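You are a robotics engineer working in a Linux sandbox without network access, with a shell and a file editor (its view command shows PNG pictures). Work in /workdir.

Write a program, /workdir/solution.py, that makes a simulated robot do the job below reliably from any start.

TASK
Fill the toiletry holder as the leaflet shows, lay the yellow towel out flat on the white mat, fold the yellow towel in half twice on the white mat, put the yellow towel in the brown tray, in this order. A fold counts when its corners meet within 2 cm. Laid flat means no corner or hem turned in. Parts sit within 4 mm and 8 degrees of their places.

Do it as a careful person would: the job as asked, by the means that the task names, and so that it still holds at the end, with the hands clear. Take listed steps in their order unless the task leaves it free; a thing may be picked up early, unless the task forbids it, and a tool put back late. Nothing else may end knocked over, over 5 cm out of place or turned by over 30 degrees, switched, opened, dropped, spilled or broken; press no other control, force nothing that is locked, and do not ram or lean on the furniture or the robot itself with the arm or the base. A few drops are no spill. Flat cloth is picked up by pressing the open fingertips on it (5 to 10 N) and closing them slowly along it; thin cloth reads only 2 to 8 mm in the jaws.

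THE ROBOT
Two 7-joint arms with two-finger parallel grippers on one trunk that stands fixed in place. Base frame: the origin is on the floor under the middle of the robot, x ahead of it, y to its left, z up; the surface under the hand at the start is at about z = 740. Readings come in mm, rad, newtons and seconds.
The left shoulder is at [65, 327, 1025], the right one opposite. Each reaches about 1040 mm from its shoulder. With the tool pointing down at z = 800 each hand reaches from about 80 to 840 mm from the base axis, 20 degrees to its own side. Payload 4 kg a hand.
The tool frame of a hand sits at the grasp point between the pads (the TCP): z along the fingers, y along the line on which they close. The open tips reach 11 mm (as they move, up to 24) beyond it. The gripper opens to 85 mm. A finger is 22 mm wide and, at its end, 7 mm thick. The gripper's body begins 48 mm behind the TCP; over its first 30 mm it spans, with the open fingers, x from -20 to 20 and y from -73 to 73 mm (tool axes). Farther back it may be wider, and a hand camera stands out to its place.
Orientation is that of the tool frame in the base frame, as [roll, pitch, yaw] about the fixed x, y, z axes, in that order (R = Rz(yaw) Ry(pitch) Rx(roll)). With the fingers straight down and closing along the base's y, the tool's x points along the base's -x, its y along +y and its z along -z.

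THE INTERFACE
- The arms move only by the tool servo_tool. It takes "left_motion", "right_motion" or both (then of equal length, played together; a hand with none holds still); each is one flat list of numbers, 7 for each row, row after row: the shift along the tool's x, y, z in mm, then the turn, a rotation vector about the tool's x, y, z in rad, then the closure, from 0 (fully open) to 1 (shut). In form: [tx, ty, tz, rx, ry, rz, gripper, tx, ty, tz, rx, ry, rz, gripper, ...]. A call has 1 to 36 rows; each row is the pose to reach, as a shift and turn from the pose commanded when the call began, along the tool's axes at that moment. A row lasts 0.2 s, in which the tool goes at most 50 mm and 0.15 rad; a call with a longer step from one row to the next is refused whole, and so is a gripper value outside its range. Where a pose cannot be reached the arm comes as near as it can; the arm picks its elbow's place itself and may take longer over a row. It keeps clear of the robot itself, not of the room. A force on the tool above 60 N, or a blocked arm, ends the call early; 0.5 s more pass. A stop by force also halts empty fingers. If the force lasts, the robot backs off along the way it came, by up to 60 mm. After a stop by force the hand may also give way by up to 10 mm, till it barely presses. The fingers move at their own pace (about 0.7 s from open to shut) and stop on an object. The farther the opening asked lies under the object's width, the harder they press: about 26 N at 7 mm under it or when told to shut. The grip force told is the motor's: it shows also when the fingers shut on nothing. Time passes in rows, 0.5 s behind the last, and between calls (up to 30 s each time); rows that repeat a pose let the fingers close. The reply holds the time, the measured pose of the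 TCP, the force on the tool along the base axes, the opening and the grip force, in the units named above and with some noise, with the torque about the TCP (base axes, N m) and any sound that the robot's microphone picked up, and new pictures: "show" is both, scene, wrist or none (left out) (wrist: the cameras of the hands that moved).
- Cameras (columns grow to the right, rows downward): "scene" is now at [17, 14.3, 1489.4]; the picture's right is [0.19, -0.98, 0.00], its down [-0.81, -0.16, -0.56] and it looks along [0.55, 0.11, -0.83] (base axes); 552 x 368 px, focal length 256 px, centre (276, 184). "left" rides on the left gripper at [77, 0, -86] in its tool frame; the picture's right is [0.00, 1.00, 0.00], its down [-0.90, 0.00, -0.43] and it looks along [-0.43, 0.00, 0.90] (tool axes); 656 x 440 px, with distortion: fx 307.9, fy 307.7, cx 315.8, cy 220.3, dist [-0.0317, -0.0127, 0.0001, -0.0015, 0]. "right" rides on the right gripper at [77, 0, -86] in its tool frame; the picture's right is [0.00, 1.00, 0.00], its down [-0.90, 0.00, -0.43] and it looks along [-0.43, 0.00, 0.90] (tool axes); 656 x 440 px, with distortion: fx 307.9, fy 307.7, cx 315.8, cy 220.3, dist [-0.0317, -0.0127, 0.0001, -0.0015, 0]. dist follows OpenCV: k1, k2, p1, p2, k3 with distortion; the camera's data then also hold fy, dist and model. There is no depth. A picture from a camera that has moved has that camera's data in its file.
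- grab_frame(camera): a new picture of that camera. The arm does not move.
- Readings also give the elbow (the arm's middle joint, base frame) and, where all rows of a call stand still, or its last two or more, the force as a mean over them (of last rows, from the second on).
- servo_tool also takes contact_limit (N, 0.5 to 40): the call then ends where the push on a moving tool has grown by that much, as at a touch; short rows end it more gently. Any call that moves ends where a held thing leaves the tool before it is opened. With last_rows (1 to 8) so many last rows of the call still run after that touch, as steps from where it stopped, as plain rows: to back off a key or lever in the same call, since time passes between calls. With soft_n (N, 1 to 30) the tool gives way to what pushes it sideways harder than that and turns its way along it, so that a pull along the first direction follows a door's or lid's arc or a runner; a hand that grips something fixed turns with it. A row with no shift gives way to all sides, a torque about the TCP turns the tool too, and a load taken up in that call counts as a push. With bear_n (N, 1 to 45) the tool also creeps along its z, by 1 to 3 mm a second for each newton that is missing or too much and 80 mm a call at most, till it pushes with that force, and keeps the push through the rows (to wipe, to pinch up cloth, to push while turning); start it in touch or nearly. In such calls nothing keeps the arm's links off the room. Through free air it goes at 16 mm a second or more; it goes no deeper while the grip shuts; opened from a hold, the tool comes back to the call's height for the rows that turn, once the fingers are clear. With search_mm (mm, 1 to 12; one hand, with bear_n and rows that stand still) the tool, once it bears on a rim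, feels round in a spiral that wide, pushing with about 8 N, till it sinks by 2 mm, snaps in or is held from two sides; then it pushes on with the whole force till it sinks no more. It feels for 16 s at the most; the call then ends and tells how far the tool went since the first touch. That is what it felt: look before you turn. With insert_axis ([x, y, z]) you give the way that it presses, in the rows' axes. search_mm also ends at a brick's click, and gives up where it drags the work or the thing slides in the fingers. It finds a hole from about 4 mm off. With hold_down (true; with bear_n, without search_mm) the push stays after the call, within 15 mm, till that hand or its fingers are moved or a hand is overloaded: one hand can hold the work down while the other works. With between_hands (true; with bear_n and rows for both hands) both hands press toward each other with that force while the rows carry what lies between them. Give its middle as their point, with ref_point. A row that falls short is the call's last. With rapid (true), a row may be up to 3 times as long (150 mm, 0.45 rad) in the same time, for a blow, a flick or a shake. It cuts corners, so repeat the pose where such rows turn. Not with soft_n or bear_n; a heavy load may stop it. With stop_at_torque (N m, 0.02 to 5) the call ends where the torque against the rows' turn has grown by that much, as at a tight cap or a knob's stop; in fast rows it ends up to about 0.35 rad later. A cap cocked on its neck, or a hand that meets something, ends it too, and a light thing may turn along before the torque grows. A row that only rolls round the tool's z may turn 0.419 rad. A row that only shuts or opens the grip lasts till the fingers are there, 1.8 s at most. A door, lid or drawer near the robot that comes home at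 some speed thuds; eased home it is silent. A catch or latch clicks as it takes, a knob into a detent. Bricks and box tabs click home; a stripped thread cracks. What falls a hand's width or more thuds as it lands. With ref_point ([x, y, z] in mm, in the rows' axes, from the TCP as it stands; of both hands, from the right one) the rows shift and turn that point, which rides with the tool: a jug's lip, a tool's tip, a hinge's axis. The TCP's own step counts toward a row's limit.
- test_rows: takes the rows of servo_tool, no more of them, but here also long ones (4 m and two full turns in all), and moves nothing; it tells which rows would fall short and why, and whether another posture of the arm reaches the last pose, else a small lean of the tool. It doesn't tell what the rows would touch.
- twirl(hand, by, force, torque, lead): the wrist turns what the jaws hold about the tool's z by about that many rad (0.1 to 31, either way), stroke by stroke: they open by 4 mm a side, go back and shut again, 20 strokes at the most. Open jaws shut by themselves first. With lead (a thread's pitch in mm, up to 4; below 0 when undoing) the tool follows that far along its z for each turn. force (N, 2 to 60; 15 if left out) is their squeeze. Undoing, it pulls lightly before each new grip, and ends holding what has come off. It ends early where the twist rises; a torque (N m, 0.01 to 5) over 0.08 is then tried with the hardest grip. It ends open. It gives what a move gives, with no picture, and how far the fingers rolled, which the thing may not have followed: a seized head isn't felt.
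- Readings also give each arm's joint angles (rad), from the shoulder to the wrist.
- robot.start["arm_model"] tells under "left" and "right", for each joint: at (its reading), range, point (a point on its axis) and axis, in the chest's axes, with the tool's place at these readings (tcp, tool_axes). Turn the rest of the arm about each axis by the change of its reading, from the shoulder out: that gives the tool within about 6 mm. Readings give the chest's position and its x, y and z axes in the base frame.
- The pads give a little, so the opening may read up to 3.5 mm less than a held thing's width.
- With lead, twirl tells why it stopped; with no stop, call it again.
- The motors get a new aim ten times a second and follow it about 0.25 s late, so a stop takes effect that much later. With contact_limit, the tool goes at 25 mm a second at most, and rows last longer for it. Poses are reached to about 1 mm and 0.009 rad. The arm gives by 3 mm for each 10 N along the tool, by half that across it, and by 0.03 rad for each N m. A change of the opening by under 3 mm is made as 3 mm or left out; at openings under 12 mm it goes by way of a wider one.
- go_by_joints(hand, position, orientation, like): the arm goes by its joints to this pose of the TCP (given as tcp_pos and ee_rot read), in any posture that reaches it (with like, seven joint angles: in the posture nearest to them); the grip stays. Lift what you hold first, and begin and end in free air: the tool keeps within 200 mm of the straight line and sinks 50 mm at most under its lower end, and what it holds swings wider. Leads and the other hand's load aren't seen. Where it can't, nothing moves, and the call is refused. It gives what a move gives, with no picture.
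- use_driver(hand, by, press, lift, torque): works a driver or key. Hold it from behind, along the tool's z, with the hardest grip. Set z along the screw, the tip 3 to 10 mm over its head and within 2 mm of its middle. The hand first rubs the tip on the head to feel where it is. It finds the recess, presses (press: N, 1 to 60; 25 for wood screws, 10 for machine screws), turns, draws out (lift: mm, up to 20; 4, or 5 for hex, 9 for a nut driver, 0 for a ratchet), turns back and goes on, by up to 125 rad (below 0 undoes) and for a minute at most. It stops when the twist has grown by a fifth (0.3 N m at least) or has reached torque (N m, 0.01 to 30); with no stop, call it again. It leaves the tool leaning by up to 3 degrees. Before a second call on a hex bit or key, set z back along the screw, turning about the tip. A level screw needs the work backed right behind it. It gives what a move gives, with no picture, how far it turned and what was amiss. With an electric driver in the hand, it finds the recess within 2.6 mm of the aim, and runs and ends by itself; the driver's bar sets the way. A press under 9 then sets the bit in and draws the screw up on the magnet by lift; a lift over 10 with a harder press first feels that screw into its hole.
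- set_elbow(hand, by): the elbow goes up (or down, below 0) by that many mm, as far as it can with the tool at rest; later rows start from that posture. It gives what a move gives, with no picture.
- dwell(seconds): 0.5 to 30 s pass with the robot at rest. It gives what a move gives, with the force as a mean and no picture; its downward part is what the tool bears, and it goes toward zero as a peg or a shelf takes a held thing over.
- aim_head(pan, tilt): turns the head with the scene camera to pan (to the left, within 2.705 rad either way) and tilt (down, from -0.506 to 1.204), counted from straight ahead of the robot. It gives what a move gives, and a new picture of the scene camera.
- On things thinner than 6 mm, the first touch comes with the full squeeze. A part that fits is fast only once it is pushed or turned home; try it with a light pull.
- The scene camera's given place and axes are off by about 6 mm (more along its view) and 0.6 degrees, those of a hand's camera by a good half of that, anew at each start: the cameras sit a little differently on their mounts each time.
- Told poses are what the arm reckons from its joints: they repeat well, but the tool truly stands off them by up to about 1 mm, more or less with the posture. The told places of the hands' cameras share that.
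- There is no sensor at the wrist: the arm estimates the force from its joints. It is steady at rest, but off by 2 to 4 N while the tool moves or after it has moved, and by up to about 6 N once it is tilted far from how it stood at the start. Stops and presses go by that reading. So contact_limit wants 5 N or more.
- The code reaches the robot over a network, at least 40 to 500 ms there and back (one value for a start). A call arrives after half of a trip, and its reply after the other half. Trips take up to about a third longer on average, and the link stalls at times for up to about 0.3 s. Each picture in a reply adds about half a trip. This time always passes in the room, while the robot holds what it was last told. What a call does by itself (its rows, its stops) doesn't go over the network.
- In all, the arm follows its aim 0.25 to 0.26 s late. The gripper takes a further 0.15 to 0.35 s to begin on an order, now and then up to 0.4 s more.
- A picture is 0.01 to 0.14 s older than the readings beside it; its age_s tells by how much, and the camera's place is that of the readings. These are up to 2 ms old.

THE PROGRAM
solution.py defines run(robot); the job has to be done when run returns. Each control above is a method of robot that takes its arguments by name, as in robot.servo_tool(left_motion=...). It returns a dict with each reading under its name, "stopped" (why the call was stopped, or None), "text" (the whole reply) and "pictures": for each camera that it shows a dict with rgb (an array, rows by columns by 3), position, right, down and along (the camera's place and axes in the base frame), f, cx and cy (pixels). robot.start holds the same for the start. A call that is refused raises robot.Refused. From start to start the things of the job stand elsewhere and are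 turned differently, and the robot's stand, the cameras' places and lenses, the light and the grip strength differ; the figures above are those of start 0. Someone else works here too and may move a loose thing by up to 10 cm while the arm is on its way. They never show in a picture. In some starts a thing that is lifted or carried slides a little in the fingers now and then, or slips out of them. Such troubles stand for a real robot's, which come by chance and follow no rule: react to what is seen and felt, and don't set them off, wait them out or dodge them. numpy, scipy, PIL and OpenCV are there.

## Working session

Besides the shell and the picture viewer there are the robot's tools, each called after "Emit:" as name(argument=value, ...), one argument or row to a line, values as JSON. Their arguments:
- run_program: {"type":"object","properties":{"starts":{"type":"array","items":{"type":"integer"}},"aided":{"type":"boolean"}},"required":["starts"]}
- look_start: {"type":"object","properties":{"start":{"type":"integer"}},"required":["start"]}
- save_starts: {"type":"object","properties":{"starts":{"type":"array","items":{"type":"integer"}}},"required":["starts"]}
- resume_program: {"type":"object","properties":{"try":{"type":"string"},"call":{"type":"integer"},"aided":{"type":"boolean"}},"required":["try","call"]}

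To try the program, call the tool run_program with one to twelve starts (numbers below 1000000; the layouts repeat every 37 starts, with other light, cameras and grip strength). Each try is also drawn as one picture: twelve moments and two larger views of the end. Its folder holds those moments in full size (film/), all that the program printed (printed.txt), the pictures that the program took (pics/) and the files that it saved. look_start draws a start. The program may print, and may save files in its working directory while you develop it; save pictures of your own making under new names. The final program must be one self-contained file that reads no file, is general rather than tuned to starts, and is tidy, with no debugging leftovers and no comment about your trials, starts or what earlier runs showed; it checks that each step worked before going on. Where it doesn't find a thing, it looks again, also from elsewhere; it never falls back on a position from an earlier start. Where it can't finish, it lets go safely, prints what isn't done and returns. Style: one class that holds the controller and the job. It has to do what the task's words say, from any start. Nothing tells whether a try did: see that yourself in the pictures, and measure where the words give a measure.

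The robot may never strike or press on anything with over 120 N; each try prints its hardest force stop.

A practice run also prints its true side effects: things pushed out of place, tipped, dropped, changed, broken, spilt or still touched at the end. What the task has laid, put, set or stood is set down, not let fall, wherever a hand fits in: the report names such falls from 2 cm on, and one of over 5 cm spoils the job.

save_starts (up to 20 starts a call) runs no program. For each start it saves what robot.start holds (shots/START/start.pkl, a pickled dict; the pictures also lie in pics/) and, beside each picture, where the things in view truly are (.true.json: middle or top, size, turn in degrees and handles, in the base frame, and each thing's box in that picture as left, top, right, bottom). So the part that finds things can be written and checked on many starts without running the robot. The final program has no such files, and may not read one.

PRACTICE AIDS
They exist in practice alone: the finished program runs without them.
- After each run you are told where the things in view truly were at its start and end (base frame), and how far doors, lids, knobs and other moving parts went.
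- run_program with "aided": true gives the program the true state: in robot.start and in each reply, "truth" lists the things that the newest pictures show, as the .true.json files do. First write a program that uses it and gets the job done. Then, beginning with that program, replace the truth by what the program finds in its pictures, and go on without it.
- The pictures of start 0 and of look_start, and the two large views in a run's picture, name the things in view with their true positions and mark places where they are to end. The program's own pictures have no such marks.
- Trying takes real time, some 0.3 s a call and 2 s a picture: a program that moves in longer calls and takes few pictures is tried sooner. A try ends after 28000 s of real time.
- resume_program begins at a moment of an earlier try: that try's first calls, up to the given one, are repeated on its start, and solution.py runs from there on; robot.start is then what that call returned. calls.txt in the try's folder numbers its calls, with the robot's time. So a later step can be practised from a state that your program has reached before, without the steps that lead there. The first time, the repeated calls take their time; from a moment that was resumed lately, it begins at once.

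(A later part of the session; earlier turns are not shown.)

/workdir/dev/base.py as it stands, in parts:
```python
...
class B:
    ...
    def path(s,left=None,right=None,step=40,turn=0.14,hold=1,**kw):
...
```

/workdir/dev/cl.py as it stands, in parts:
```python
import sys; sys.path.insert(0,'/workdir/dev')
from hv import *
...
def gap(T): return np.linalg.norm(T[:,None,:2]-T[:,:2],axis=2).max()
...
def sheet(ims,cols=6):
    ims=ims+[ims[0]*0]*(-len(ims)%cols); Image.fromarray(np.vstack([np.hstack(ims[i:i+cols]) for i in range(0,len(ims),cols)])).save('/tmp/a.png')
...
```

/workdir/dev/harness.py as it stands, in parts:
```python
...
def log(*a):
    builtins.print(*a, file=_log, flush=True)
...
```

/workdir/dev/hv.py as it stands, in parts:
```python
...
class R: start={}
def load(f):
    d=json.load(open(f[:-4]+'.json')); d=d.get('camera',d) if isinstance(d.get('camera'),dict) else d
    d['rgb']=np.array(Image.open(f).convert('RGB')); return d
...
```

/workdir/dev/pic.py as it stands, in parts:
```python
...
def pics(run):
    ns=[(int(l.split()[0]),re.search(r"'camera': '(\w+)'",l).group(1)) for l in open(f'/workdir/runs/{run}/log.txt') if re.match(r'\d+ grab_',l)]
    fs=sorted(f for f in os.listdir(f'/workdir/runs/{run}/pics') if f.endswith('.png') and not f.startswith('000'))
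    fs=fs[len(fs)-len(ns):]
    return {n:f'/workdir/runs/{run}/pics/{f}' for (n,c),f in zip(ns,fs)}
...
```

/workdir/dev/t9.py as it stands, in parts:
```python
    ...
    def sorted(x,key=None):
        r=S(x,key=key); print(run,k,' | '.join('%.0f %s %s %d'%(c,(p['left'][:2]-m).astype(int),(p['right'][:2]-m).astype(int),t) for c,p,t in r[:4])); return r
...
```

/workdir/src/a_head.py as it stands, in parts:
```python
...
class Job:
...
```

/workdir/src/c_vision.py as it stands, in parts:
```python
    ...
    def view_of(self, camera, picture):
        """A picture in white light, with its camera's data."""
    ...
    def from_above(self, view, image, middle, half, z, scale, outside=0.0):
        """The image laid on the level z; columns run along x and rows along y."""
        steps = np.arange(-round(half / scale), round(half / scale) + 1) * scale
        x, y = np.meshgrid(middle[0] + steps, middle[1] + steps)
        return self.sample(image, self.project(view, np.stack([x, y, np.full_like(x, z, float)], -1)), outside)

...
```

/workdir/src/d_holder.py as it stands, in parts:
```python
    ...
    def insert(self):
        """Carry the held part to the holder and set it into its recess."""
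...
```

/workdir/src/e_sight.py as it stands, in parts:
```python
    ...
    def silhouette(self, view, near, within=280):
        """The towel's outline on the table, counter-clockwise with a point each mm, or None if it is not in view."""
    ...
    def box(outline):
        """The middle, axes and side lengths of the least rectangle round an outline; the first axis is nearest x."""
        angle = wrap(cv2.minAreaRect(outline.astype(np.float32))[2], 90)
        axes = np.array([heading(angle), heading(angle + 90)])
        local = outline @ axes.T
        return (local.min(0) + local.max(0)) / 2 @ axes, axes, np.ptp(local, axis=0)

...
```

Emit:
run_program(
  starts=[143,126,128,124,111,125,142,113,120,132,146,119],
  aided=true,
)

```text
start 143: the program ran to its end; ended at 401 s after 152 calls; force stops 0; side effects: none; picture: runs/095_start143/film.png
truly, at the start (base frame, mm): toiletry holder middle [420.0, 353.0, 754.0], turned -87.0 degrees; orange hair wash bottle middle [651.0, 363.0, 783.0], turned 106.0 degrees; green hair balm bottle middle [467.0, 553.0, 783.0], turned -112.0 degrees; blue shower gel bottle middle [577.0, 322.0, 783.0], turned -17.0 degrees; purple hand cream bottle middle [594.0, 498.0, 783.0], turned -144.0 degrees; red bath foam bottle middle [597.0, 423.0, 783.0], turned 147.0 degrees; pink soap bar middle [521.0, 348.0, 762.0], turned 90.0 degrees; yellow towel middle [431.0, -339.0, 752.0], its own corners [[353.0, -234.0, 743.0], [419.0, -512.0, 745.0], [502.0, -432.0, 743.0], [446.0, -172.0, 761.0]], 46% lying open; white mat top [530.0, 50.0, 742.0], turned -90.0 degrees; brown tray top [681.0, -248.0, 745.0], turned -87.0 degrees; brown tray middle [681.0, -248.0, 752.0], turned -87.0 degrees
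truly, at the end (base frame, mm): toiletry holder middle [420.0, 353.0, 754.0], turned -87.0 degrees; orange hair wash bottle middle [651.0, 363.0, 783.0], turned 106.0 degrees; green hair balm bottle middle [467.0, 553.0, 783.0], turned -112.0 degrees; blue shower gel bottle middle [577.0, 322.0, 783.0], turned -17.0 degrees; purple hand cream bottle middle [594.0, 498.0, 783.0], turned -144.0 degrees; red bath foam bottle middle [597.0, 423.0, 783.0], turned 147.0 degrees; pink soap bar middle [521.0, 348.0, 762.0], turned 90.0 degrees; yellow towel middle [639.0, 23.0, 760.0], its own corners [[684.0, -37.0, 745.0], [716.0, 7.0, 743.0], [726.0, 3.0, 747.0], [719.0, -6.0, 762.0]], 24% lying open; white mat top [530.0, 50.0, 742.0], turned -90.0 degrees; brown tray top [681.0, -249.0, 745.0], turned -87.0 degrees; toiletry leaflet middle [897.0, 147.0, 873.0], turned -109.0 degrees; brown tray middle [681.0, -249.0, 752.0], turned -87.0 degrees

start 126: the program ran to its end; ended at 368 s after 156 calls; force stops 0; side effects: none; picture: runs/095_start126/film.png
truly, at the start (base frame, mm): toiletry holder middle [428.0, 429.0, 754.0], turned -90.0 degrees; orange hair wash bottle middle [636.0, 419.0, 783.0], turned -100.0 degrees; green hair balm bottle middle [627.0, 528.0, 783.0], turned 58.0 degrees; blue shower gel bottle middle [472.0, 594.0, 783.0], turned -173.0 degrees; purple hand cream bottle middle [545.0, 438.0, 783.0], turned 58.0 degrees; red bath foam bottle middle [519.0, 645.0, 783.0], turned 0.0 degrees; pink soap bar middle [753.0, 546.0, 762.0], turned 63.0 degrees; yellow towel middle [434.0, -248.0, 752.0], its own corners [[364.0, -138.0, 743.0], [410.0, -420.0, 745.0], [498.0, -346.0, 743.0], [460.0, -83.0, 761.0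]], 46% lying open; white mat top [530.0, 150.0, 742.0], turned -90.0 degrees; brown tray top [671.0, -190.0, 745.0], turned -94.0 degrees; brown tray middle [671.0, -190.0, 752.0], turned -94.0 degrees
truly, at the end (base frame, mm): toiletry holder middle [428.0, 429.0, 754.0], turned -90.0 degrees; orange hair wash bottle middle [636.0, 419.0, 783.0], turned -100.0 degrees; green hair balm bottle middle [627.0, 528.0, 783.0], turned 58.0 degrees; blue shower gel bottle middle [472.0, 594.0, 783.0], turned -173.0 degrees; purple hand cream bottle middle [545.0, 438.0, 783.0], turned 58.0 degrees; red bath foam bottle middle [519.0, 645.0, 783.0], turned 0.0 degrees; pink soap bar middle [753.0, 546.0, 762.0], turned 63.0 degrees; yellow towel middle [718.0, -200.0, 764.0], its own corners [[773.0, -264.0, 760.0], [752.0, -269.0, 796.0], [774.0, -259.0, 748.0], [773.0, -256.0, 754.0]], 23% lying open; white mat top [530.0, 150.0, 742.0], turned -90.0 degrees; brown tray top [677.0, -190.0, 745.0], turned -93.0 degrees; brown tray middle [677.0, -190.0, 752.0], turned -93.0 degrees

start 128: the program ran to its end; ended at 432 s after 180 calls; force stops 0; side effects: none; picture: runs/095_start128/film.png
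truly, at the start (base frame, mm): toiletry holder middle [408.0, 340.0, 754.0], turned 101.0 degrees; orange hair wash bottle middle [768.0, 417.0, 783.0], turned 165.0 degrees; green hair balm bottle middle [563.0, 334.0, 783.0], turned -52.0 degrees; blue shower gel bottle middle [710.0, 455.0, 783.0], turned -148.0 degrees; purple hand cream bottle middle [595.0, 426.0, 783.0], turned -89.0 degrees; red bath foam bottle middle [646.0, 314.0, 783.0], turned 71.0 degrees; pink soap bar middle [529.0, 453.0, 762.0], turned -173.0 degrees; yellow towel middle [440.0, -339.0, 752.0], its own corners [[367.0, -231.0, 743.0], [421.0, -511.0, 745.0], [507.0, -435.0, 743.0], [462.0, -173.0, 761.0]], 46% lying open; white mat top [530.0, 50.0, 742.0], turned -90.0 degrees; brown tray top [721.0, -252.0, 745.0], turned -80.0 degrees; brown tray middle [721.0, -252.0, 752.0], turned -80.0 degrees
truly, at the end (base frame, mm): toiletry holder middle [408.0, 340.0, 754.0], turned 101.0 degrees; orange hair wash bottle middle [768.0, 417.0, 783.0], turned 165.0 degrees; green hair balm bottle middle [563.0, 334.0, 783.0], turned -52.0 degrees; blue shower gel bottle middle [710.0, 455.0, 783.0], turned -148.0 degrees; purple hand cream bottle middle [595.0, 426.0, 783.0], turned -89.0 degrees; red bath foam bottle middle [646.0, 314.0, 783.0], turned 71.0 degrees; pink soap bar middle [529.0, 453.0, 762.0], turned -173.0 degrees; yellow towel middle [767.0, -246.0, 765.0], its own corners [[840.0, -295.0, 773.0], [835.0, -295.0, 768.0], [831.0, -295.0, 748.0], [838.0, -281.0, 783.0]], 22% lying open; white mat top [530.0, 50.0, 742.0], turned -90.0 degrees; brown tray top [721.0, -252.0, 745.0], turned -80.0 degrees; brown tray middle [721.0, -252.0, 752.0], turned -80.0 degrees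; toiletry leaflet middle [856.0, 130.0, 873.0], turned -85.0 degrees

start 124: the program ran to its end; ended at 415 s after 164 calls; force stops 0; side effects: none; picture: runs/095_start124/film.png
truly, at the start (base frame, mm): toiletry holder middle [513.0, 407.0, 754.0], turned -98.0 degrees; orange hair wash bottle middle [641.0, 356.0, 783.0], turned 107.0 degrees; green hair balm bottle middle [819.0, 445.0, 783.0], turned -117.0 degrees; blue shower gel bottle middle [527.0, 554.0, 783.0], turned 61.0 degrees; purple hand cream bottle middle [691.0, 610.0, 783.0], turned 122.0 degrees; red bath foam bottle middle [675.0, 451.0, 783.0], turned 0.0 degrees; pink soap bar middle [750.0, 410.0, 762.0], turned -107.0 degrees; yellow towel middle [466.0, -288.0, 752.0], its own corners [[386.0, -184.0, 743.0], [458.0, -461.0, 745.0], [539.0, -379.0, 743.0], [477.0, -121.0, 761.0]], 45% lying open; white mat top [580.0, 100.0, 742.0], turned -90.0 degrees; brown tray top [737.0, -224.0, 745.0], turned -90.0 degrees
truly, at the end (base frame, mm): toiletry holder middle [513.0, 407.0, 754.0], turned -98.0 degrees; orange hair wash bottle middle [641.0, 356.0, 783.0], turned 107.0 degrees; green hair balm bottle middle [819.0, 445.0, 783.0], turned -117.0 degrees; blue shower gel bottle middle [527.0, 554.0, 783.0], turned 61.0 degrees; purple hand cream bottle middle [691.0, 610.0, 783.0], turned 122.0 degrees; red bath foam bottle middle [675.0, 451.0, 783.0], turned 0.0 degrees; pink soap bar middle [750.0, 410.0, 762.0], turned -107.0 degrees; yellow towel middle [775.0, -233.0, 761.0], its own corners [[838.0, -292.0, 755.0], [834.0, -284.0, 769.0], [828.0, -295.0, 748.0], [838.0, -282.0, 750.0]], 23% lying open; white mat top [580.0, 100.0,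 742.0], turned -90.0 degrees; brown tray top [737.0, -224.0, 745.0], turned -90.0 degrees; brown tray middle [737.0, -224.0, 752.0], turned -90.0 degrees; toiletry leaflet middle [912.0, 142.0, 873.0], turned -100.0 degrees

start 111: the program ran to its end; ended at 423 s after 170 calls; force stops 0; side effects: none; picture: runs/095_start111/film.png
truly, at the start (base frame, mm): toiletry holder middle [435.0, 549.0, 754.0], turned -17.0 degrees; orange hair wash bottle middle [586.0, 602.0, 783.0], turned -42.0 degrees; green hair balm bottle middle [634.0, 525.0, 783.0], turned -119.0 degrees; blue shower gel bottle middle [673.0, 648.0, 783.0], turned 15.0 degrees; purple hand cream bottle middle [402.0, 429.0, 783.0], turned 156.0 degrees; red bath foam bottle middle [633.0, 399.0, 783.0], turned 165.0 degrees; pink soap bar middle [487.0, 404.0, 762.0], turned -100.0 degrees; yellow towel middle [440.0, -202.0, 752.0], its own corners [[359.0, -99.0, 743.0], [433.0, -375.0, 745.0], [514.0, -292.0, 743.0], [450.0, -35.0, 761.0]], 46% lying open; white mat top [530.0, 150.0, 742.0], turned -90.0 degrees; brown tray top [666.0, -171.0, 745.0], turned -71.0 degrees; brown tray middle [666.0, -171.0, 752.0], turned -71.0 degrees
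truly, at the end (base frame, mm): toiletry holder middle [435.0, 549.0, 754.0], turned -17.0 degrees; orange hair wash bottle middle [586.0, 602.0, 783.0], turned -42.0 degrees; green hair balm bottle middle [634.0, 525.0, 783.0], turned -119.0 degrees; blue shower gel bottle middle [673.0, 648.0, 783.0], turned 15.0 degrees; purple hand cream bottle middle [402.0, 429.0, 783.0], turned 156.0 degrees; red bath foam bottle middle [633.0, 399.0, 783.0], turned 165.0 degrees; pink soap bar middle [487.0, 404.0, 762.0], turned -100.0 degrees; yellow towel middle [536.0, 137.0, 745.0], its own corners [[392.0, 286.0, 745.0], [675.0, 285.0, 745.0], [673.0, -5.0, 748.0], [390.0, 5.0, 748.0]], 100% lying open; white mat top [530.0, 150.0, 742.0], turned -90.0 degrees; brown tray top [666.0, -171.0, 745.0], turned -71.0 degrees; brown tray middle [666.0, -171.0, 752.0], turned -71.0 degrees

start 125: the program ran to its end; ended at 423 s after 168 calls; force stops 0; side effects: none; picture: runs/095_start125/film.png
truly, at the start (base frame, mm): toiletry holder middle [523.0, 421.0, 754.0], turned -83.0 degrees; orange hair wash bottle middle [664.0, 458.0, 783.0], turned 113.0 degrees; green hair balm bottle middle [774.0, 403.0, 783.0], turned -7.0 degrees; blue shower gel bottle middle [744.0, 457.0, 783.0], turned -14.0 degrees; purple hand cream bottle middle [793.0, 348.0, 783.0], turned -65.0 degrees; red bath foam bottle middle [495.0, 559.0, 783.0], turned -20.0 degrees; pink soap bar middle [720.0, 566.0, 762.0], turned -152.0 degrees; yellow towel middle [531.0, -249.0, 752.0], its own corners [[454.0, -143.0, 743.0], [518.0, -422.0, 745.0], [601.0, -342.0, 743.0], [547.0, -83.0, 761.0]], 46% lying open; white mat top [630.0, 100.0, 742.0], turned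 -90.0 degrees; brown tray top [749.0, -209.0, 745.0], turned -86.0 degrees
truly, at the end (base frame, mm): toiletry holder middle [523.0, 421.0, 754.0], turned -83.0 degrees; orange hair wash bottle middle [664.0, 458.0, 783.0], turned 113.0 degrees; green hair balm bottle middle [774.0, 403.0, 783.0], turned -7.0 degrees; blue shower gel bottle middle [744.0, 457.0, 783.0], turned -14.0 degrees; purple hand cream bottle middle [793.0, 348.0, 783.0], turned -65.0 degrees; red bath foam bottle middle [495.0, 559.0, 783.0], turned -20.0 degrees; pink soap bar middle [720.0, 566.0, 762.0], turned -152.0 degrees; yellow towel middle [626.0, 69.0, 760.0], its own corners [[705.0, 23.0, 760.0], [648.0, -3.0, 745.0], [667.0, 12.0, 745.0], [708.0, 50.0, 745.0]], 24% lying open; white mat top [630.0, 100.0, 742.0], turned -90.0 degrees; brown tray top [750.0, -209.0, 745.0], turned -85.0 degrees; brown tray middle [750.0, -209.0, 752.0], turned -85.0 degrees; toiletry leaflet middle [951.0, 249.0, 873.0], turned -92.0 degrees

start 142: the program ran to its end; ended at 411 s after 147 calls; force stops 0; side effects: none; picture: runs/095_start142/film.png
truly, at the start (base frame, mm): toiletry holder middle [421.0, 450.0, 754.0], turned 88.0 degrees; orange hair wash bottle middle [652.0, 483.0, 783.0], turned 30.0 degrees; green hair balm bottle middle [447.0, 311.0, 783.0], turned 169.0 degrees; blue shower gel bottle middle [588.0, 315.0, 783.0], turned 78.0 degrees; purple hand cream bottle middle [518.0, 296.0, 783.0], turned -21.0 degrees; red bath foam bottle middle [535.0, 473.0, 783.0], turned 136.0 degrees; pink soap bar middle [693.0, 332.0, 762.0], turned -28.0 degrees; yellow towel middle [422.0, -315.0, 752.0], its own corners [[344.0, -210.0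, 743.0], [410.0, -488.0, 745.0], [493.0, -408.0, 743.0], [437.0, -148.0, 761.0]], 46% lying open; white mat top [530.0, 50.0, 742.0], turned -90.0 degrees; brown tray top [760.0, -255.0, 745.0], turned -81.0 degrees; brown tray middle [760.0, -255.0, 752.0], turned -81.0 degrees
truly, at the end (base frame, mm): toiletry holder middle [421.0, 450.0, 754.0], turned 88.0 degrees; orange hair wash bottle middle [652.0, 483.0, 783.0], turned 30.0 degrees; green hair balm bottle middle [447.0, 311.0, 783.0], turned 169.0 degrees; blue shower gel bottle middle [588.0, 315.0, 783.0], turned 78.0 degrees; purple hand cream bottle middle [518.0, 296.0, 783.0], turned -21.0 degrees; red bath foam bottle middle [535.0, 473.0, 783.0], turned 136.0 degrees; pink soap bar middle [693.0, 332.0, 762.0], turned -28.0 degrees; yellow towel middle [528.0, 56.0, 758.0], its own corners [[514.0, -13.0, 745.0], [664.0, 6.0, 745.0], [500.0, -19.0, 745.0], [471.0, 99.0, 745.0]], 36% lying open; white mat top [530.0, 50.0, 742.0], turned -90.0 degrees; brown tray top [760.0, -255.0, 745.0], turned -81.0 degrees; toiletry leaflet middle [890.0, 116.0, 873.0], turned -73.0 degrees; brown tray middle [760.0, -255.0, 752.0], turned -81.0 degrees

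start 113: the program ran to its end; ended at 437 s after 172 calls; force stops 0; side effects: none; picture: runs/095_start113/film.png
truly, at the start (base frame, mm): toiletry holder middle [404.0, 402.0, 754.0], turned -101.0 degrees; orange hair wash bottle middle [669.0, 343.0, 783.0], turned 16.0 degrees; green hair balm bottle middle [597.0, 391.0, 783.0], turned 157.0 degrees; blue shower gel bottle middle [451.0, 589.0, 783.0], turned 10.0 degrees; purple hand cream bottle middle [576.0, 561.0, 783.0], turned -25.0 degrees; red bath foam bottle middle [680.0, 470.0, 783.0], turned -89.0 degrees; pink soap bar middle [505.0, 535.0, 762.0], turned 165.0 degrees; yellow towel middle [424.0, -325.0, 752.0], its own corners [[338.0, -226.0, 743.0], [426.0, -498.0, 745.0], [502.0, -411.0, 743.0], [425.0, -158.0, 761.0]], 46% lying open; white mat top [530.0, 100.0, 742.0], turned -90.0 degrees; brown tray top [691.0, -243.0, 745.0], turned -59.0 degrees; brown tray middle [691.0, -243.0, 752.0], turned -59.0 degrees
truly, at the end (base frame, mm): toiletry holder middle [404.0, 402.0, 754.0], turned -101.0 degrees; orange hair wash bottle middle [669.0, 343.0, 783.0], turned 16.0 degrees; green hair balm bottle middle [597.0, 391.0, 783.0], turned 157.0 degrees; blue shower gel bottle middle [451.0, 589.0, 783.0], turned 10.0 degrees; purple hand cream bottle middle [576.0, 561.0, 783.0], turned -25.0 degrees; red bath foam bottle middle [680.0, 470.0, 783.0], turned -89.0 degrees; pink soap bar middle [505.0, 535.0, 762.0], turned 165.0 degrees; yellow towel middle [533.0, 98.0, 746.0], its own corners [[681.0, 248.0, 745.0], [677.0, -42.0, 750.0], [392.0, -41.0, 745.0], [393.0, 236.0, 748.0]], 99% lying open; white mat top [530.0, 100.0, 742.0], turned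 -90.0 degrees; brown tray top [691.0, -243.0, 745.0], turned -59.0 degrees; brown tray middle [691.0, -243.0, 752.0], turned -59.0 degrees

start 120: the program ran to its end; ended at 427 s after 169 calls; force stops 0; side effects: none; picture: runs/095_start120/film.png
truly, at the start (base frame, mm): toiletry holder middle [418.0, 437.0, 754.0], turned -96.0 degrees; orange hair wash bottle middle [522.0, 516.0, 783.0], turned 142.0 degrees; green hair balm bottle middle [669.0, 502.0, 783.0], turned 115.0 degrees; blue shower gel bottle middle [594.0, 389.0, 783.0], turned 134.0 degrees; purple hand cream bottle middle [441.0, 615.0, 783.0], turned -1.0 degrees; red bath foam bottle middle [586.0, 517.0, 783.0], turned -130.0 degrees; pink soap bar middle [681.0, 389.0, 762.0], turned -74.0 degrees; yellow towel middle [425.0, -203.0, 752.0], its own corners [[352.0, -94.0, 743.0], [405.0, -375.0, 745.0], [492.0, -299.0, 743.0], [447.0, -37.0, 761.0]], 46% lying open; white mat top [530.0, 150.0, 742.0], turned -90.0 degrees; brown tray top [666.0, -206.0, 745.0], turned -78.0 degrees
truly, at the end (base frame, mm): toiletry holder middle [418.0, 437.0, 754.0], turned -96.0 degrees; orange hair wash bottle middle [522.0, 516.0, 783.0], turned 142.0 degrees; green hair balm bottle middle [669.0, 502.0, 783.0], turned 115.0 degrees; blue shower gel bottle middle [594.0, 389.0, 783.0], turned 134.0 degrees; purple hand cream bottle middle [441.0, 615.0, 783.0], turned -1.0 degrees; red bath foam bottle middle [586.0, 517.0, 783.0], turned -130.0 degrees; yellow towel middle [479.0, 123.0, 752.0], its own corners [[471.0, -75.0, 746.0], [474.0, 128.0, 745.0], [397.0, 286.0, 749.0], [644.0, 155.0, 745.0]], 64% lying open; white mat top [530.0, 150.0, 742.0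], turned -90.0 degrees; brown tray top [666.0, -205.0, 745.0], turned -78.0 degrees; brown tray middle [666.0, -205.0, 752.0], turned -78.0 degrees

start 132: the program ran to its end; ended at 436 s after 160 calls; force stops 0; side effects: none; picture: runs/095_start132/film.png
truly, at the start (base frame, mm): toiletry holder middle [472.0, 393.0, 754.0], turned -96.0 degrees; orange hair wash bottle middle [641.0, 417.0, 783.0], turned -169.0 degrees; green hair balm bottle middle [615.0, 336.0, 783.0], turned 86.0 degrees; blue shower gel bottle middle [605.0, 508.0, 783.0], turned -123.0 degrees; purple hand cream bottle middle [739.0, 406.0, 783.0], turned 136.0 degrees; red bath foam bottle middle [695.0, 338.0, 783.0], turned -13.0 degrees; pink soap bar middle [395.0, 562.0, 762.0], turned -61.0 degrees; yellow towel middle [431.0, -338.0, 752.0], its own corners [[345.0, -239.0, 743.0], [433.0, -511.0, 745.0], [509.0, -424.0, 743.0], [432.0, -171.0, 761.0]], 46% lying open; white mat top [530.0, 100.0, 742.0], turned -90.0 degrees; brown tray top [672.0, -241.0, 745.0], turned -99.0 degrees; brown tray middle [672.0, -241.0, 752.0], turned -99.0 degrees; toiletry leaflet middle [902.0, 253.0, 873.0], turned -86.0 degrees
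truly, at the end (base frame, mm): toiletry holder middle [472.0, 393.0, 754.0], turned -96.0 degrees; orange hair wash bottle middle [641.0, 417.0, 783.0], turned -169.0 degrees; green hair balm bottle middle [615.0, 336.0, 783.0], turned 86.0 degrees; blue shower gel bottle middle [605.0, 508.0, 783.0], turned -123.0 degrees; purple hand cream bottle middle [739.0, 406.0, 783.0], turned 136.0 degrees; red bath foam bottle middle [695.0, 338.0, 783.0], turned -13.0 degrees; pink soap bar middle [395.0, 562.0, 762.0], turned -61.0 degrees; yellow towel middle [521.0, 115.0, 748.0], its own corners [[579.0, 37.0, 745.0], [682.0, 17.0, 746.0], [403.0, -3.0, 746.0], [371.0, 206.0, 745.0]], 68% lying open; white mat top [530.0, 100.0, 742.0], turned -90.0 degrees; brown tray top [672.0, -241.0, 745.0], turned -99.0 degrees; toiletry leaflet middle [902.0, 253.0, 873.0], turned -86.0 degrees; brown tray middle [672.0, -241.0, 752.0], turned -99.0 degrees

start 146: the program ran to its end; ended at 411 s after 165 calls; force stops 0; side effects: none; picture: runs/095_start146/film.png
truly, at the start (base frame, mm): toiletry holder middle [425.0, 440.0, 754.0], turned -99.0 degrees; orange hair wash bottle middle [548.0, 530.0, 783.0], turned 176.0 degrees; green hair balm bottle middle [608.0, 460.0, 783.0], turned 1.0 degrees; blue shower gel bottle middle [584.0, 343.0, 783.0], turned -89.0 degrees; purple hand cream bottle middle [529.0, 325.0, 783.0], turned -92.0 degrees; red bath foam bottle middle [665.0, 367.0, 783.0], turned 81.0 degrees; pink soap bar middle [675.0, 496.0, 762.0], turned -179.0 degrees; yellow towel middle [433.0, -266.0, 752.0], its own corners [[343.0, -170.0, 743.0], [442.0, -439.0, 745.0], [514.0, -349.0, 743.0], [428.0, -99.0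, 761.0]], 46% lying open; white mat top [530.0, 100.0, 742.0], turned -90.0 degrees; brown tray top [657.0, -218.0, 745.0], turned -81.0 degrees; brown tray middle [657.0, -218.0, 752.0], turned -81.0 degrees
truly, at the end (base frame, mm): toiletry holder middle [425.0, 440.0, 754.0], turned -99.0 degrees; orange hair wash bottle middle [548.0, 530.0, 783.0], turned 176.0 degrees; green hair balm bottle middle [608.0, 460.0, 783.0], turned 1.0 degrees; blue shower gel bottle middle [584.0, 343.0, 783.0], turned -89.0 degrees; purple hand cream bottle middle [529.0, 325.0, 783.0], turned -92.0 degrees; red bath foam bottle middle [665.0, 367.0, 783.0], turned 81.0 degrees; pink soap bar middle [675.0, 496.0, 762.0], turned -179.0 degrees; yellow towel middle [593.0, 96.0, 756.0], its own corners [[720.0, 16.0, 743.0], [456.0, 61.0, 756.0], [567.0, 46.0, 745.0], [636.0, 28.0, 745.0]], 38% lying open; white mat top [530.0, 100.0, 742.0], turned -90.0 degrees; brown tray top [657.0, -218.0, 745.0], turned -81.0 degrees; brown tray middle [657.0, -218.0, 752.0], turned -81.0 degrees; toiletry leaflet middle [883.0, 355.0, 873.0], turned -103.0 degrees

start 119: the program ran to its end; ended at 492 s after 167 calls; force stops 0; side effects: none; picture: runs/095_start119/film.png
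truly, at the start (base frame, mm): toiletry holder middle [527.0, 390.0, 754.0], turned -89.0 degrees; orange hair wash bottle middle [679.0, 474.0, 783.0], turned 176.0 degrees; green hair balm bottle middle [790.0, 437.0, 783.0], turned -39.0 degrees; blue shower gel bottle middle [728.0, 362.0, 783.0], turned -169.0 degrees; purple hand cream bottle middle [483.0, 523.0, 783.0], turned -46.0 degrees; red bath foam bottle middle [658.0, 397.0, 783.0], turned -168.0 degrees; pink soap bar middle [667.0, 322.0, 762.0], turned -55.0 degrees; yellow towel middle [524.0, -274.0, 752.0], its own corners [[444.0, -170.0, 743.0], [515.0, -447.0, 745.0], [597.0, -365.0, 743.0], [536.0, -107.0, 761.0]], 45% lying open; white mat top [630.0, 100.0, 742.0], turned -90.0 degrees; brown tray top [757.0, -203.0, 745.0], turned -91.0 degrees; brown tray middle [757.0, -203.0, 752.0], turned -91.0 degrees
truly, at the end (base frame, mm): toiletry holder middle [527.0, 390.0, 754.0], turned -89.0 degrees; orange hair wash bottle middle [679.0, 474.0, 783.0], turned 176.0 degrees; green hair balm bottle middle [790.0, 437.0, 783.0], turned -39.0 degrees; blue shower gel bottle middle [728.0, 362.0, 783.0], turned -169.0 degrees; purple hand cream bottle middle [483.0, 523.0, 783.0], turned -46.0 degrees; red bath foam bottle middle [658.0, 397.0, 783.0], turned -168.0 degrees; pink soap bar middle [667.0, 322.0, 762.0], turned -55.0 degrees; yellow towel middle [568.0, 78.0, 755.0], its own corners [[697.0, 10.0, 746.0], [461.0, 25.0, 745.0], [524.0, -3.0, 745.0], [679.0, 15.0, 746.0]], 39% lying open; white mat top [630.0, 100.0, 742.0], turned -90.0 degrees; brown tray top [757.0, -203.0, 745.0], turned -91.0 degrees; brown tray middle [757.0, -203.0, 752.0], turned -91.0 degrees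; toiletry leaflet middle [976.0, 190.0, 873.0], turned -97.0 degrees
```

```bash
cd /workdir; cat > dev/s3.sh <<'E'
#!/bin/bash
for f in /workdir/runs/$1*/log.txt; do echo -n "$(basename $(dirname $f)): "; grep -E "OUT|SAY|Error|Refused|GAP" $f | grep -v "raise " | sed -E 's/.*OUT from ([0-9]+) area ([0-9.]+) box \[ *([0-9]+)\. +([0-9]+)\.\] fill ([0-9.]+).*folds ([A-Za-z0-9]+).*/\1:\2,\3x\4,\6/; s/None/-/; s/ *SAY (Trying again: )?/!/; s/ *GAP seen ([0-9]+) smooth ([0-9.]+) true ([0-9]+) (.*\]\]).*/<<\1 \2 T\3 \4>>/; s/Folding again.*/REFOLD/' | cut -c1-90 | tr '\n' ' '; echo; done
E
chmod +x dev/s3.sh; for f in runs/095*/log.txt; do echo $(basename $(dirname $f)); grep -E "REL|GAP" $f | tr -d ',' | cut -c6-; done; dev/s3.sh 095 | sed -E 's/: .*GAP/ /'; python3 - <<'E'
import sys; sys.path.insert(0,'/workdir/dev')
from cl import *
rows=[]
for f in sorted(glob.glob(f'/workdir/runs/095*/log.txt')):
    run=f.split('/')[-2]; L=open(f).read().split('\n'); P=pics(run); j=Job(R()); j.mount={k:np.array(v) for k,v in eval([l for l in L if l.startswith('mount')][0][6:]).items()}
    rp=[n for n in sorted(P) if 'right' in P[n]]; j.view_of('right',load(P[rp[0]])); c=None; k=0
    for l in L:
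        if 'TOWEL' in l: T=np.array(eval(l[l.index('['):l.rindex(']')+1]))
        if l.startswith('  REL') and 'mat' not in l:
            n=int(l.split()[2]); k+=1
            if k==2: continue
            v=j.view_of('right',load(P[n]))
            if c is None: c=j.box(j.silhouette(v,T[:,:2].mean(0)+[-60,60]))[0]
            im=(j.from_above(v,v['rgb'],c,110,760,1)*300).clip(0,255).astype(np.uint8).transpose(1,0,2)[::-1,::-1].copy(); cv2.putText(im,'%s %s %.0f'%(run[9:],l.split()[1],gap(T)),(2,12),0,.42,(255,255,255),1); rows.append(im)
sheet(rows,6)
E
```

```text
095_start111
 mat 80 box [154.0 154.0] fill 0.91 sm 0.96 [[11 8] [0 2] [-8 3]] [30 17 10 5] top 36.0 max 20 away False
 laid 95 box [145.0 159.0] fill 0.86 sm 0.82 [[1 3] [-2 0] [1 0]] [25 18 13 8] top 52.0 max 4 away True
 pat26 100 box [145.0 159.0] fill 0.86 sm 0.88 [[1 4] [-2 1] [0 1]] [25 18 13 8] top 48.0 max 4 away True
 pat26 105 box [146.0 159.0] fill 0.86 sm 0.88 [[1 4] [-2 1] [0 1]] [24 18 13 8] top 48.0 max 4 away True
 seen 0
095_start113
 mat 98 box [155.0 148.0] fill 0.92 sm 0.98 [[10 -7] [3 -5] [-6 -8]] [32 13 9 5] top 38.0 max 16 away False
 laid 113 box [128.0 157.0] fill 0.91 sm 0.86 [[3 -13] [5 -6] [3 -9]] [27 17 13 8] top 55.0 max 14 away True
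 pat16 118 box [135.0 155.0] fill 0.92 sm 0.91 [[7 -8] [7 -1] [5 -3]] [30 18 13 8] top 54.0 max 11 away True
 pat36 123 box [136.0 155.0] fill 0.92 sm 0.93 [[9 -7] [9 -1] [6 -3]] [30 18 13 8] top 54.0 max 11 away True
 seen 12
095_start119
 mat 80 box [152.0 154.0] fill 0.91 sm 0.98 [[18 -3] [17 -7] [5 -6]] [22 15 10 5] top 35.0 max 18 away False
 laid 95 box [129.0 162.0] fill 0.82 sm 0.63 [[4 -5] [1 -13] [4 -11]] [37 22 17 8] top 69.0 max 13 away True
 pat26 100 box [130.0 162.0] fill 0.86 sm 0.77 [[8 -2] [4 -10] [9 -8]] [31 19 14 8] top 54.0 max 12 away True
 pat26 105 box [130.0 162.0] fill 0.86 sm 0.77 [[8 -2] [4 -10] [8 -8]] [31 19 14 8] top 53.0 max 11 away True
 seen 9
095_start120
 mat 86 box [152.0 153.0] fill 0.92 sm 0.97 [[2 -3] [1 -6] [-10 -5]] [23 15 9 5] top 33.0 max 12 away False
 laid 101 box [122.0 155.0] fill 0.86 sm 0.72 [[5 1] [6 -5] [20 4]] [37 20 14 8] top 63.0 max 20 away True
 pat26 106 box [124.0 157.0] fill 0.89 sm 0.93 [[6 4] [6 -1] [13 10]] [33 19 13 8] top 58.0 max 16 away True
 pat26 111 box [124.0 158.0] fill 0.88 sm 0.92 [[6 5] [5 -1] [12 10]] [32 19 13 8] top 57.0 max 16 away True
 seen 15
095_start124
 mat 137 box [159.0 152.0] fill 0.91 sm 0.96 [[18 -8] [15 2] [4 -9]] [26 19 13 5] top 40.0 max 19 away False
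 laid 152 box [144.0 157.0] fill 0.81 sm 0.70 [[5 -11] [6 0] [-6 -10]] [29 18 12 8] top 57.0 max 16 away True
 pat26 157 box [147.0 157.0] fill 0.82 sm 0.78 [[1 -10] [4 1] [-9 -9]] [30 17 11 8] top 53.0 max 16 away True
 pat26 162 box [148.0 157.0] fill 0.82 sm 0.79 [[2 -9] [4 1] [-9 -9]] [29 15 10 8] top 52.0 max 16 away True
 seen 16
095_start125
 mat 81 box [154.0 152.0] fill 0.92 sm 0.96 [[17 -1] [18 -3] [9 -2]] [23 17 11 5] top 36.0 max 18 away False
 laid 96 box [146.0 157.0] fill 0.87 sm 0.79 [[7 -4] [7 -14] [0 -14]] [33 20 14 10] top 52.0 max 16 away True
 pat16 101 box [142.0 164.0] fill 0.87 sm 0.83 [[8 -4] [9 -13] [2 -13]] [32 19 13 9] top 49.0 max 16 away True
 pat36 106 box [147.0 159.0] fill 0.88 sm 0.92 [[9 -2] [9 -12] [3 -12]] [28 18 13 8] top 44.0 max 15 away True
 seen 15
095_start126
 mat 99 box [157.0 152.0] fill 0.92 sm 0.99 [[10 -4] [1 3] [-5 3]] [30 15 11 5] top 39.0 max 17 away False
 laid 114 box [141.0 159.0] fill 0.85 sm 0.75 [[0 -7] [-4 2] [0 -1]] [32 27 18 9] top 60.0 max 10 away True
 pat26 119 box [143.0 156.0] fill 0.90 sm 0.91 [[8 -5] [-9 1] [-10 0]] [37 28 17 8] top 55.0 max 19 away False
 pat26 124 box [144.0 156.0] fill 0.90 sm 0.90 [[7 -5] [-10 2] [-11 0]] [37 29 17 8] top 55.0 max 19 away False
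 seen 10
 mat 130 box [144.0 156.0] fill 0.90 sm 0.90 [[7 -5] [-10 2] [-11 0]] [37 29 17 8] top 55.0 max 19 away False
 laid 144 box [139.0 164.0] fill 0.83 sm 0.79 [[26 2] [21 9] [21 8]] [51 25 15 8] top 63.0 max 26 away False
 pat16 149 box [139.0 163.0] fill 0.83 sm 0.78 [[26 2] [21 9] [21 8]] [53 25 15 8] top 55.0 max 26 away True
 pat36 154 box [141.0 164.0] fill 0.83 sm 0.83 [[22 2] [23 10] [23 7]] [56 20 14 8] top 56.0 max 25 away True
 seen 30
095_start128
 mat 153 box [154.0 157.0] fill 0.92 sm 0.97 [[7 -13] [5 -11] [-6 -12]] [31 15 10 5] top 38.0 max 15 away False
 laid 168 box [125.0 160.0] fill 0.83 sm 0.73 [[4 -11] [4 -9] [8 -8]] [46 35 27 8] top 68.0 max 12 away True
 pat26 173 box [125.0 162.0] fill 0.88 sm 0.87 [[0 -12] [-3 -11] [-6 -8]] [45 33 27 8] top 56.0 max 12 away True
 pat26 178 box [125.0 161.0] fill 0.90 sm 0.90 [[-4 -14] [-8 -12] [-12 -10]] [43 33 28 8] top 53.0 max 16 away False
 seen 15
095_start132
 mat 102 box [153.0 155.0] fill 0.90 sm 0.96 [[11 -6] [8 5] [3 3]] [30 15 10 5] top 38.0 max 12 away False
 laid 117 box [122.0 161.0] fill 0.78 sm 0.77 [[5 -9] [7 3] [16 2]] [49 32 24 8] top 63.0 max 16 away True
 pat16 122 box [121.0 159.0] fill 0.86 sm 0.89 [[10 -3] [13 9] [16 9]] [49 33 27 8] top 58.0 max 18 away True
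 pat36 127 box [122.0 158.0] fill 0.88 sm 0.94 [[12 -2] [16 12] [15 10]] [49 36 30 8] top 56.0 max 20 away True
 seen 16
095_start142
 mat 101 box [157.0 152.0] fill 0.91 sm 0.96 [[9 -3] [2 5] [-5 2]] [32 17 11 5] top 39.0 max 15 away False
 laid 116 box [133.0 160.0] fill 0.87 sm 0.64 [[-4 -6] [-8 1] [-10 -3]] [30 17 14 8] top 55.0 max 11 away True
 pat26 121 box [135.0 159.0] fill 0.87 sm 0.64 [[-3 -6] [-7 1] [-8 -4]] [31 17 13 8] top 53.0 max 9 away True
 pat26 126 box [135.0 159.0] fill 0.87 sm 0.65 [[-3 -6] [-7 1] [-8 -4]] [31 16 13 8] top 53.0 max 9 away True
 seen 1
095_start143
 mat 96 box [159.0 149.0] fill 0.92 sm 0.97 [[17 -5] [16 -2] [7 -3]] [29 18 12 6] top 43.0 max 17 away False
 laid 111 box [143.0 151.0] fill 0.83 sm 0.78 [[-3 -6] [-10 -9] [-4 -4]] [41 18 11 10] top 60.0 max 13 away True
 pat26 116 box [140.0 151.0] fill 0.85 sm 0.81 [[-3 -6] [-10 -10] [-4 -5]] [43 17 11 10] top 60.0 max 14 away True
 pat26 121 box [141.0 151.0] fill 0.84 sm 0.81 [[-4 -7] [-10 -11] [-4 -6]] [43 17 11 10] top 60.0 max 15 away True
 seen 46
095_start146
 mat 80 box [149.0 150.0] fill 0.94 sm 0.96 [[5 3] [4 3] [-7 2]] [29 15 10 5] top 36.0 max 12 away False
 laid 95 box [120.0 157.0] fill 0.89 sm 0.67 [[5 8] [9 5] [0 5]] [25 18 11 8] top 53.0 max 10 away True
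 pat16 100 box [119.0 157.0] fill 0.90 sm 0.71 [[5 9] [8 6] [0 6]] [25 17 11 8] top 51.0 max 11 away True
 pat36 105 box [122.0 156.0] fill 0.91 sm 0.79 [[2 10] [2 7] [-5 7]] [26 16 10 8] top 50.0 max 10 away True
 seen 0
095_start111  seen 0 107:0.24,145x160,- !REFOLD 117:0.39,330x159,- 135:0.78,290x288,- 153:0.73,287x287,- !out of time 
095_start113  seen 12 125:0.23,136x155,- !REFOLD 135:0.38,320x154,- 155:0.87,292x295,- !out of time 
095_start119  seen 9 107:0.22,130x162,- !REFOLD 135:0.22,134x152,- !out of time 
095_start120  seen 15 113:0.20,122x158,- !REFOLD 132:0.38,299x160,- !missed the towel. 150:0.40,313x156,- !out of time 
095_start124  seen 16 !out of time 
095_start125  seen 15 108:0.24,146x160,- !REFOLD 136:0.22,135x152,- !out of time 
095_start126  seen 30 !out of time 
095_start128  seen 15 !out of time 
095_start132  seen 16 129:0.20,122x158,- !REFOLD 140:0.49,346x171,- !out of time 
095_start142  seen 1 128:0.22,135x159,- !REFOLD !out of time 
095_start143  seen 46 123:0.21,141x150,- !REFOLD !out of time 
095_start146  seen 0 107:0.21,122x157,- !REFOLD 135:0.33,249x156,- !out of time 
```

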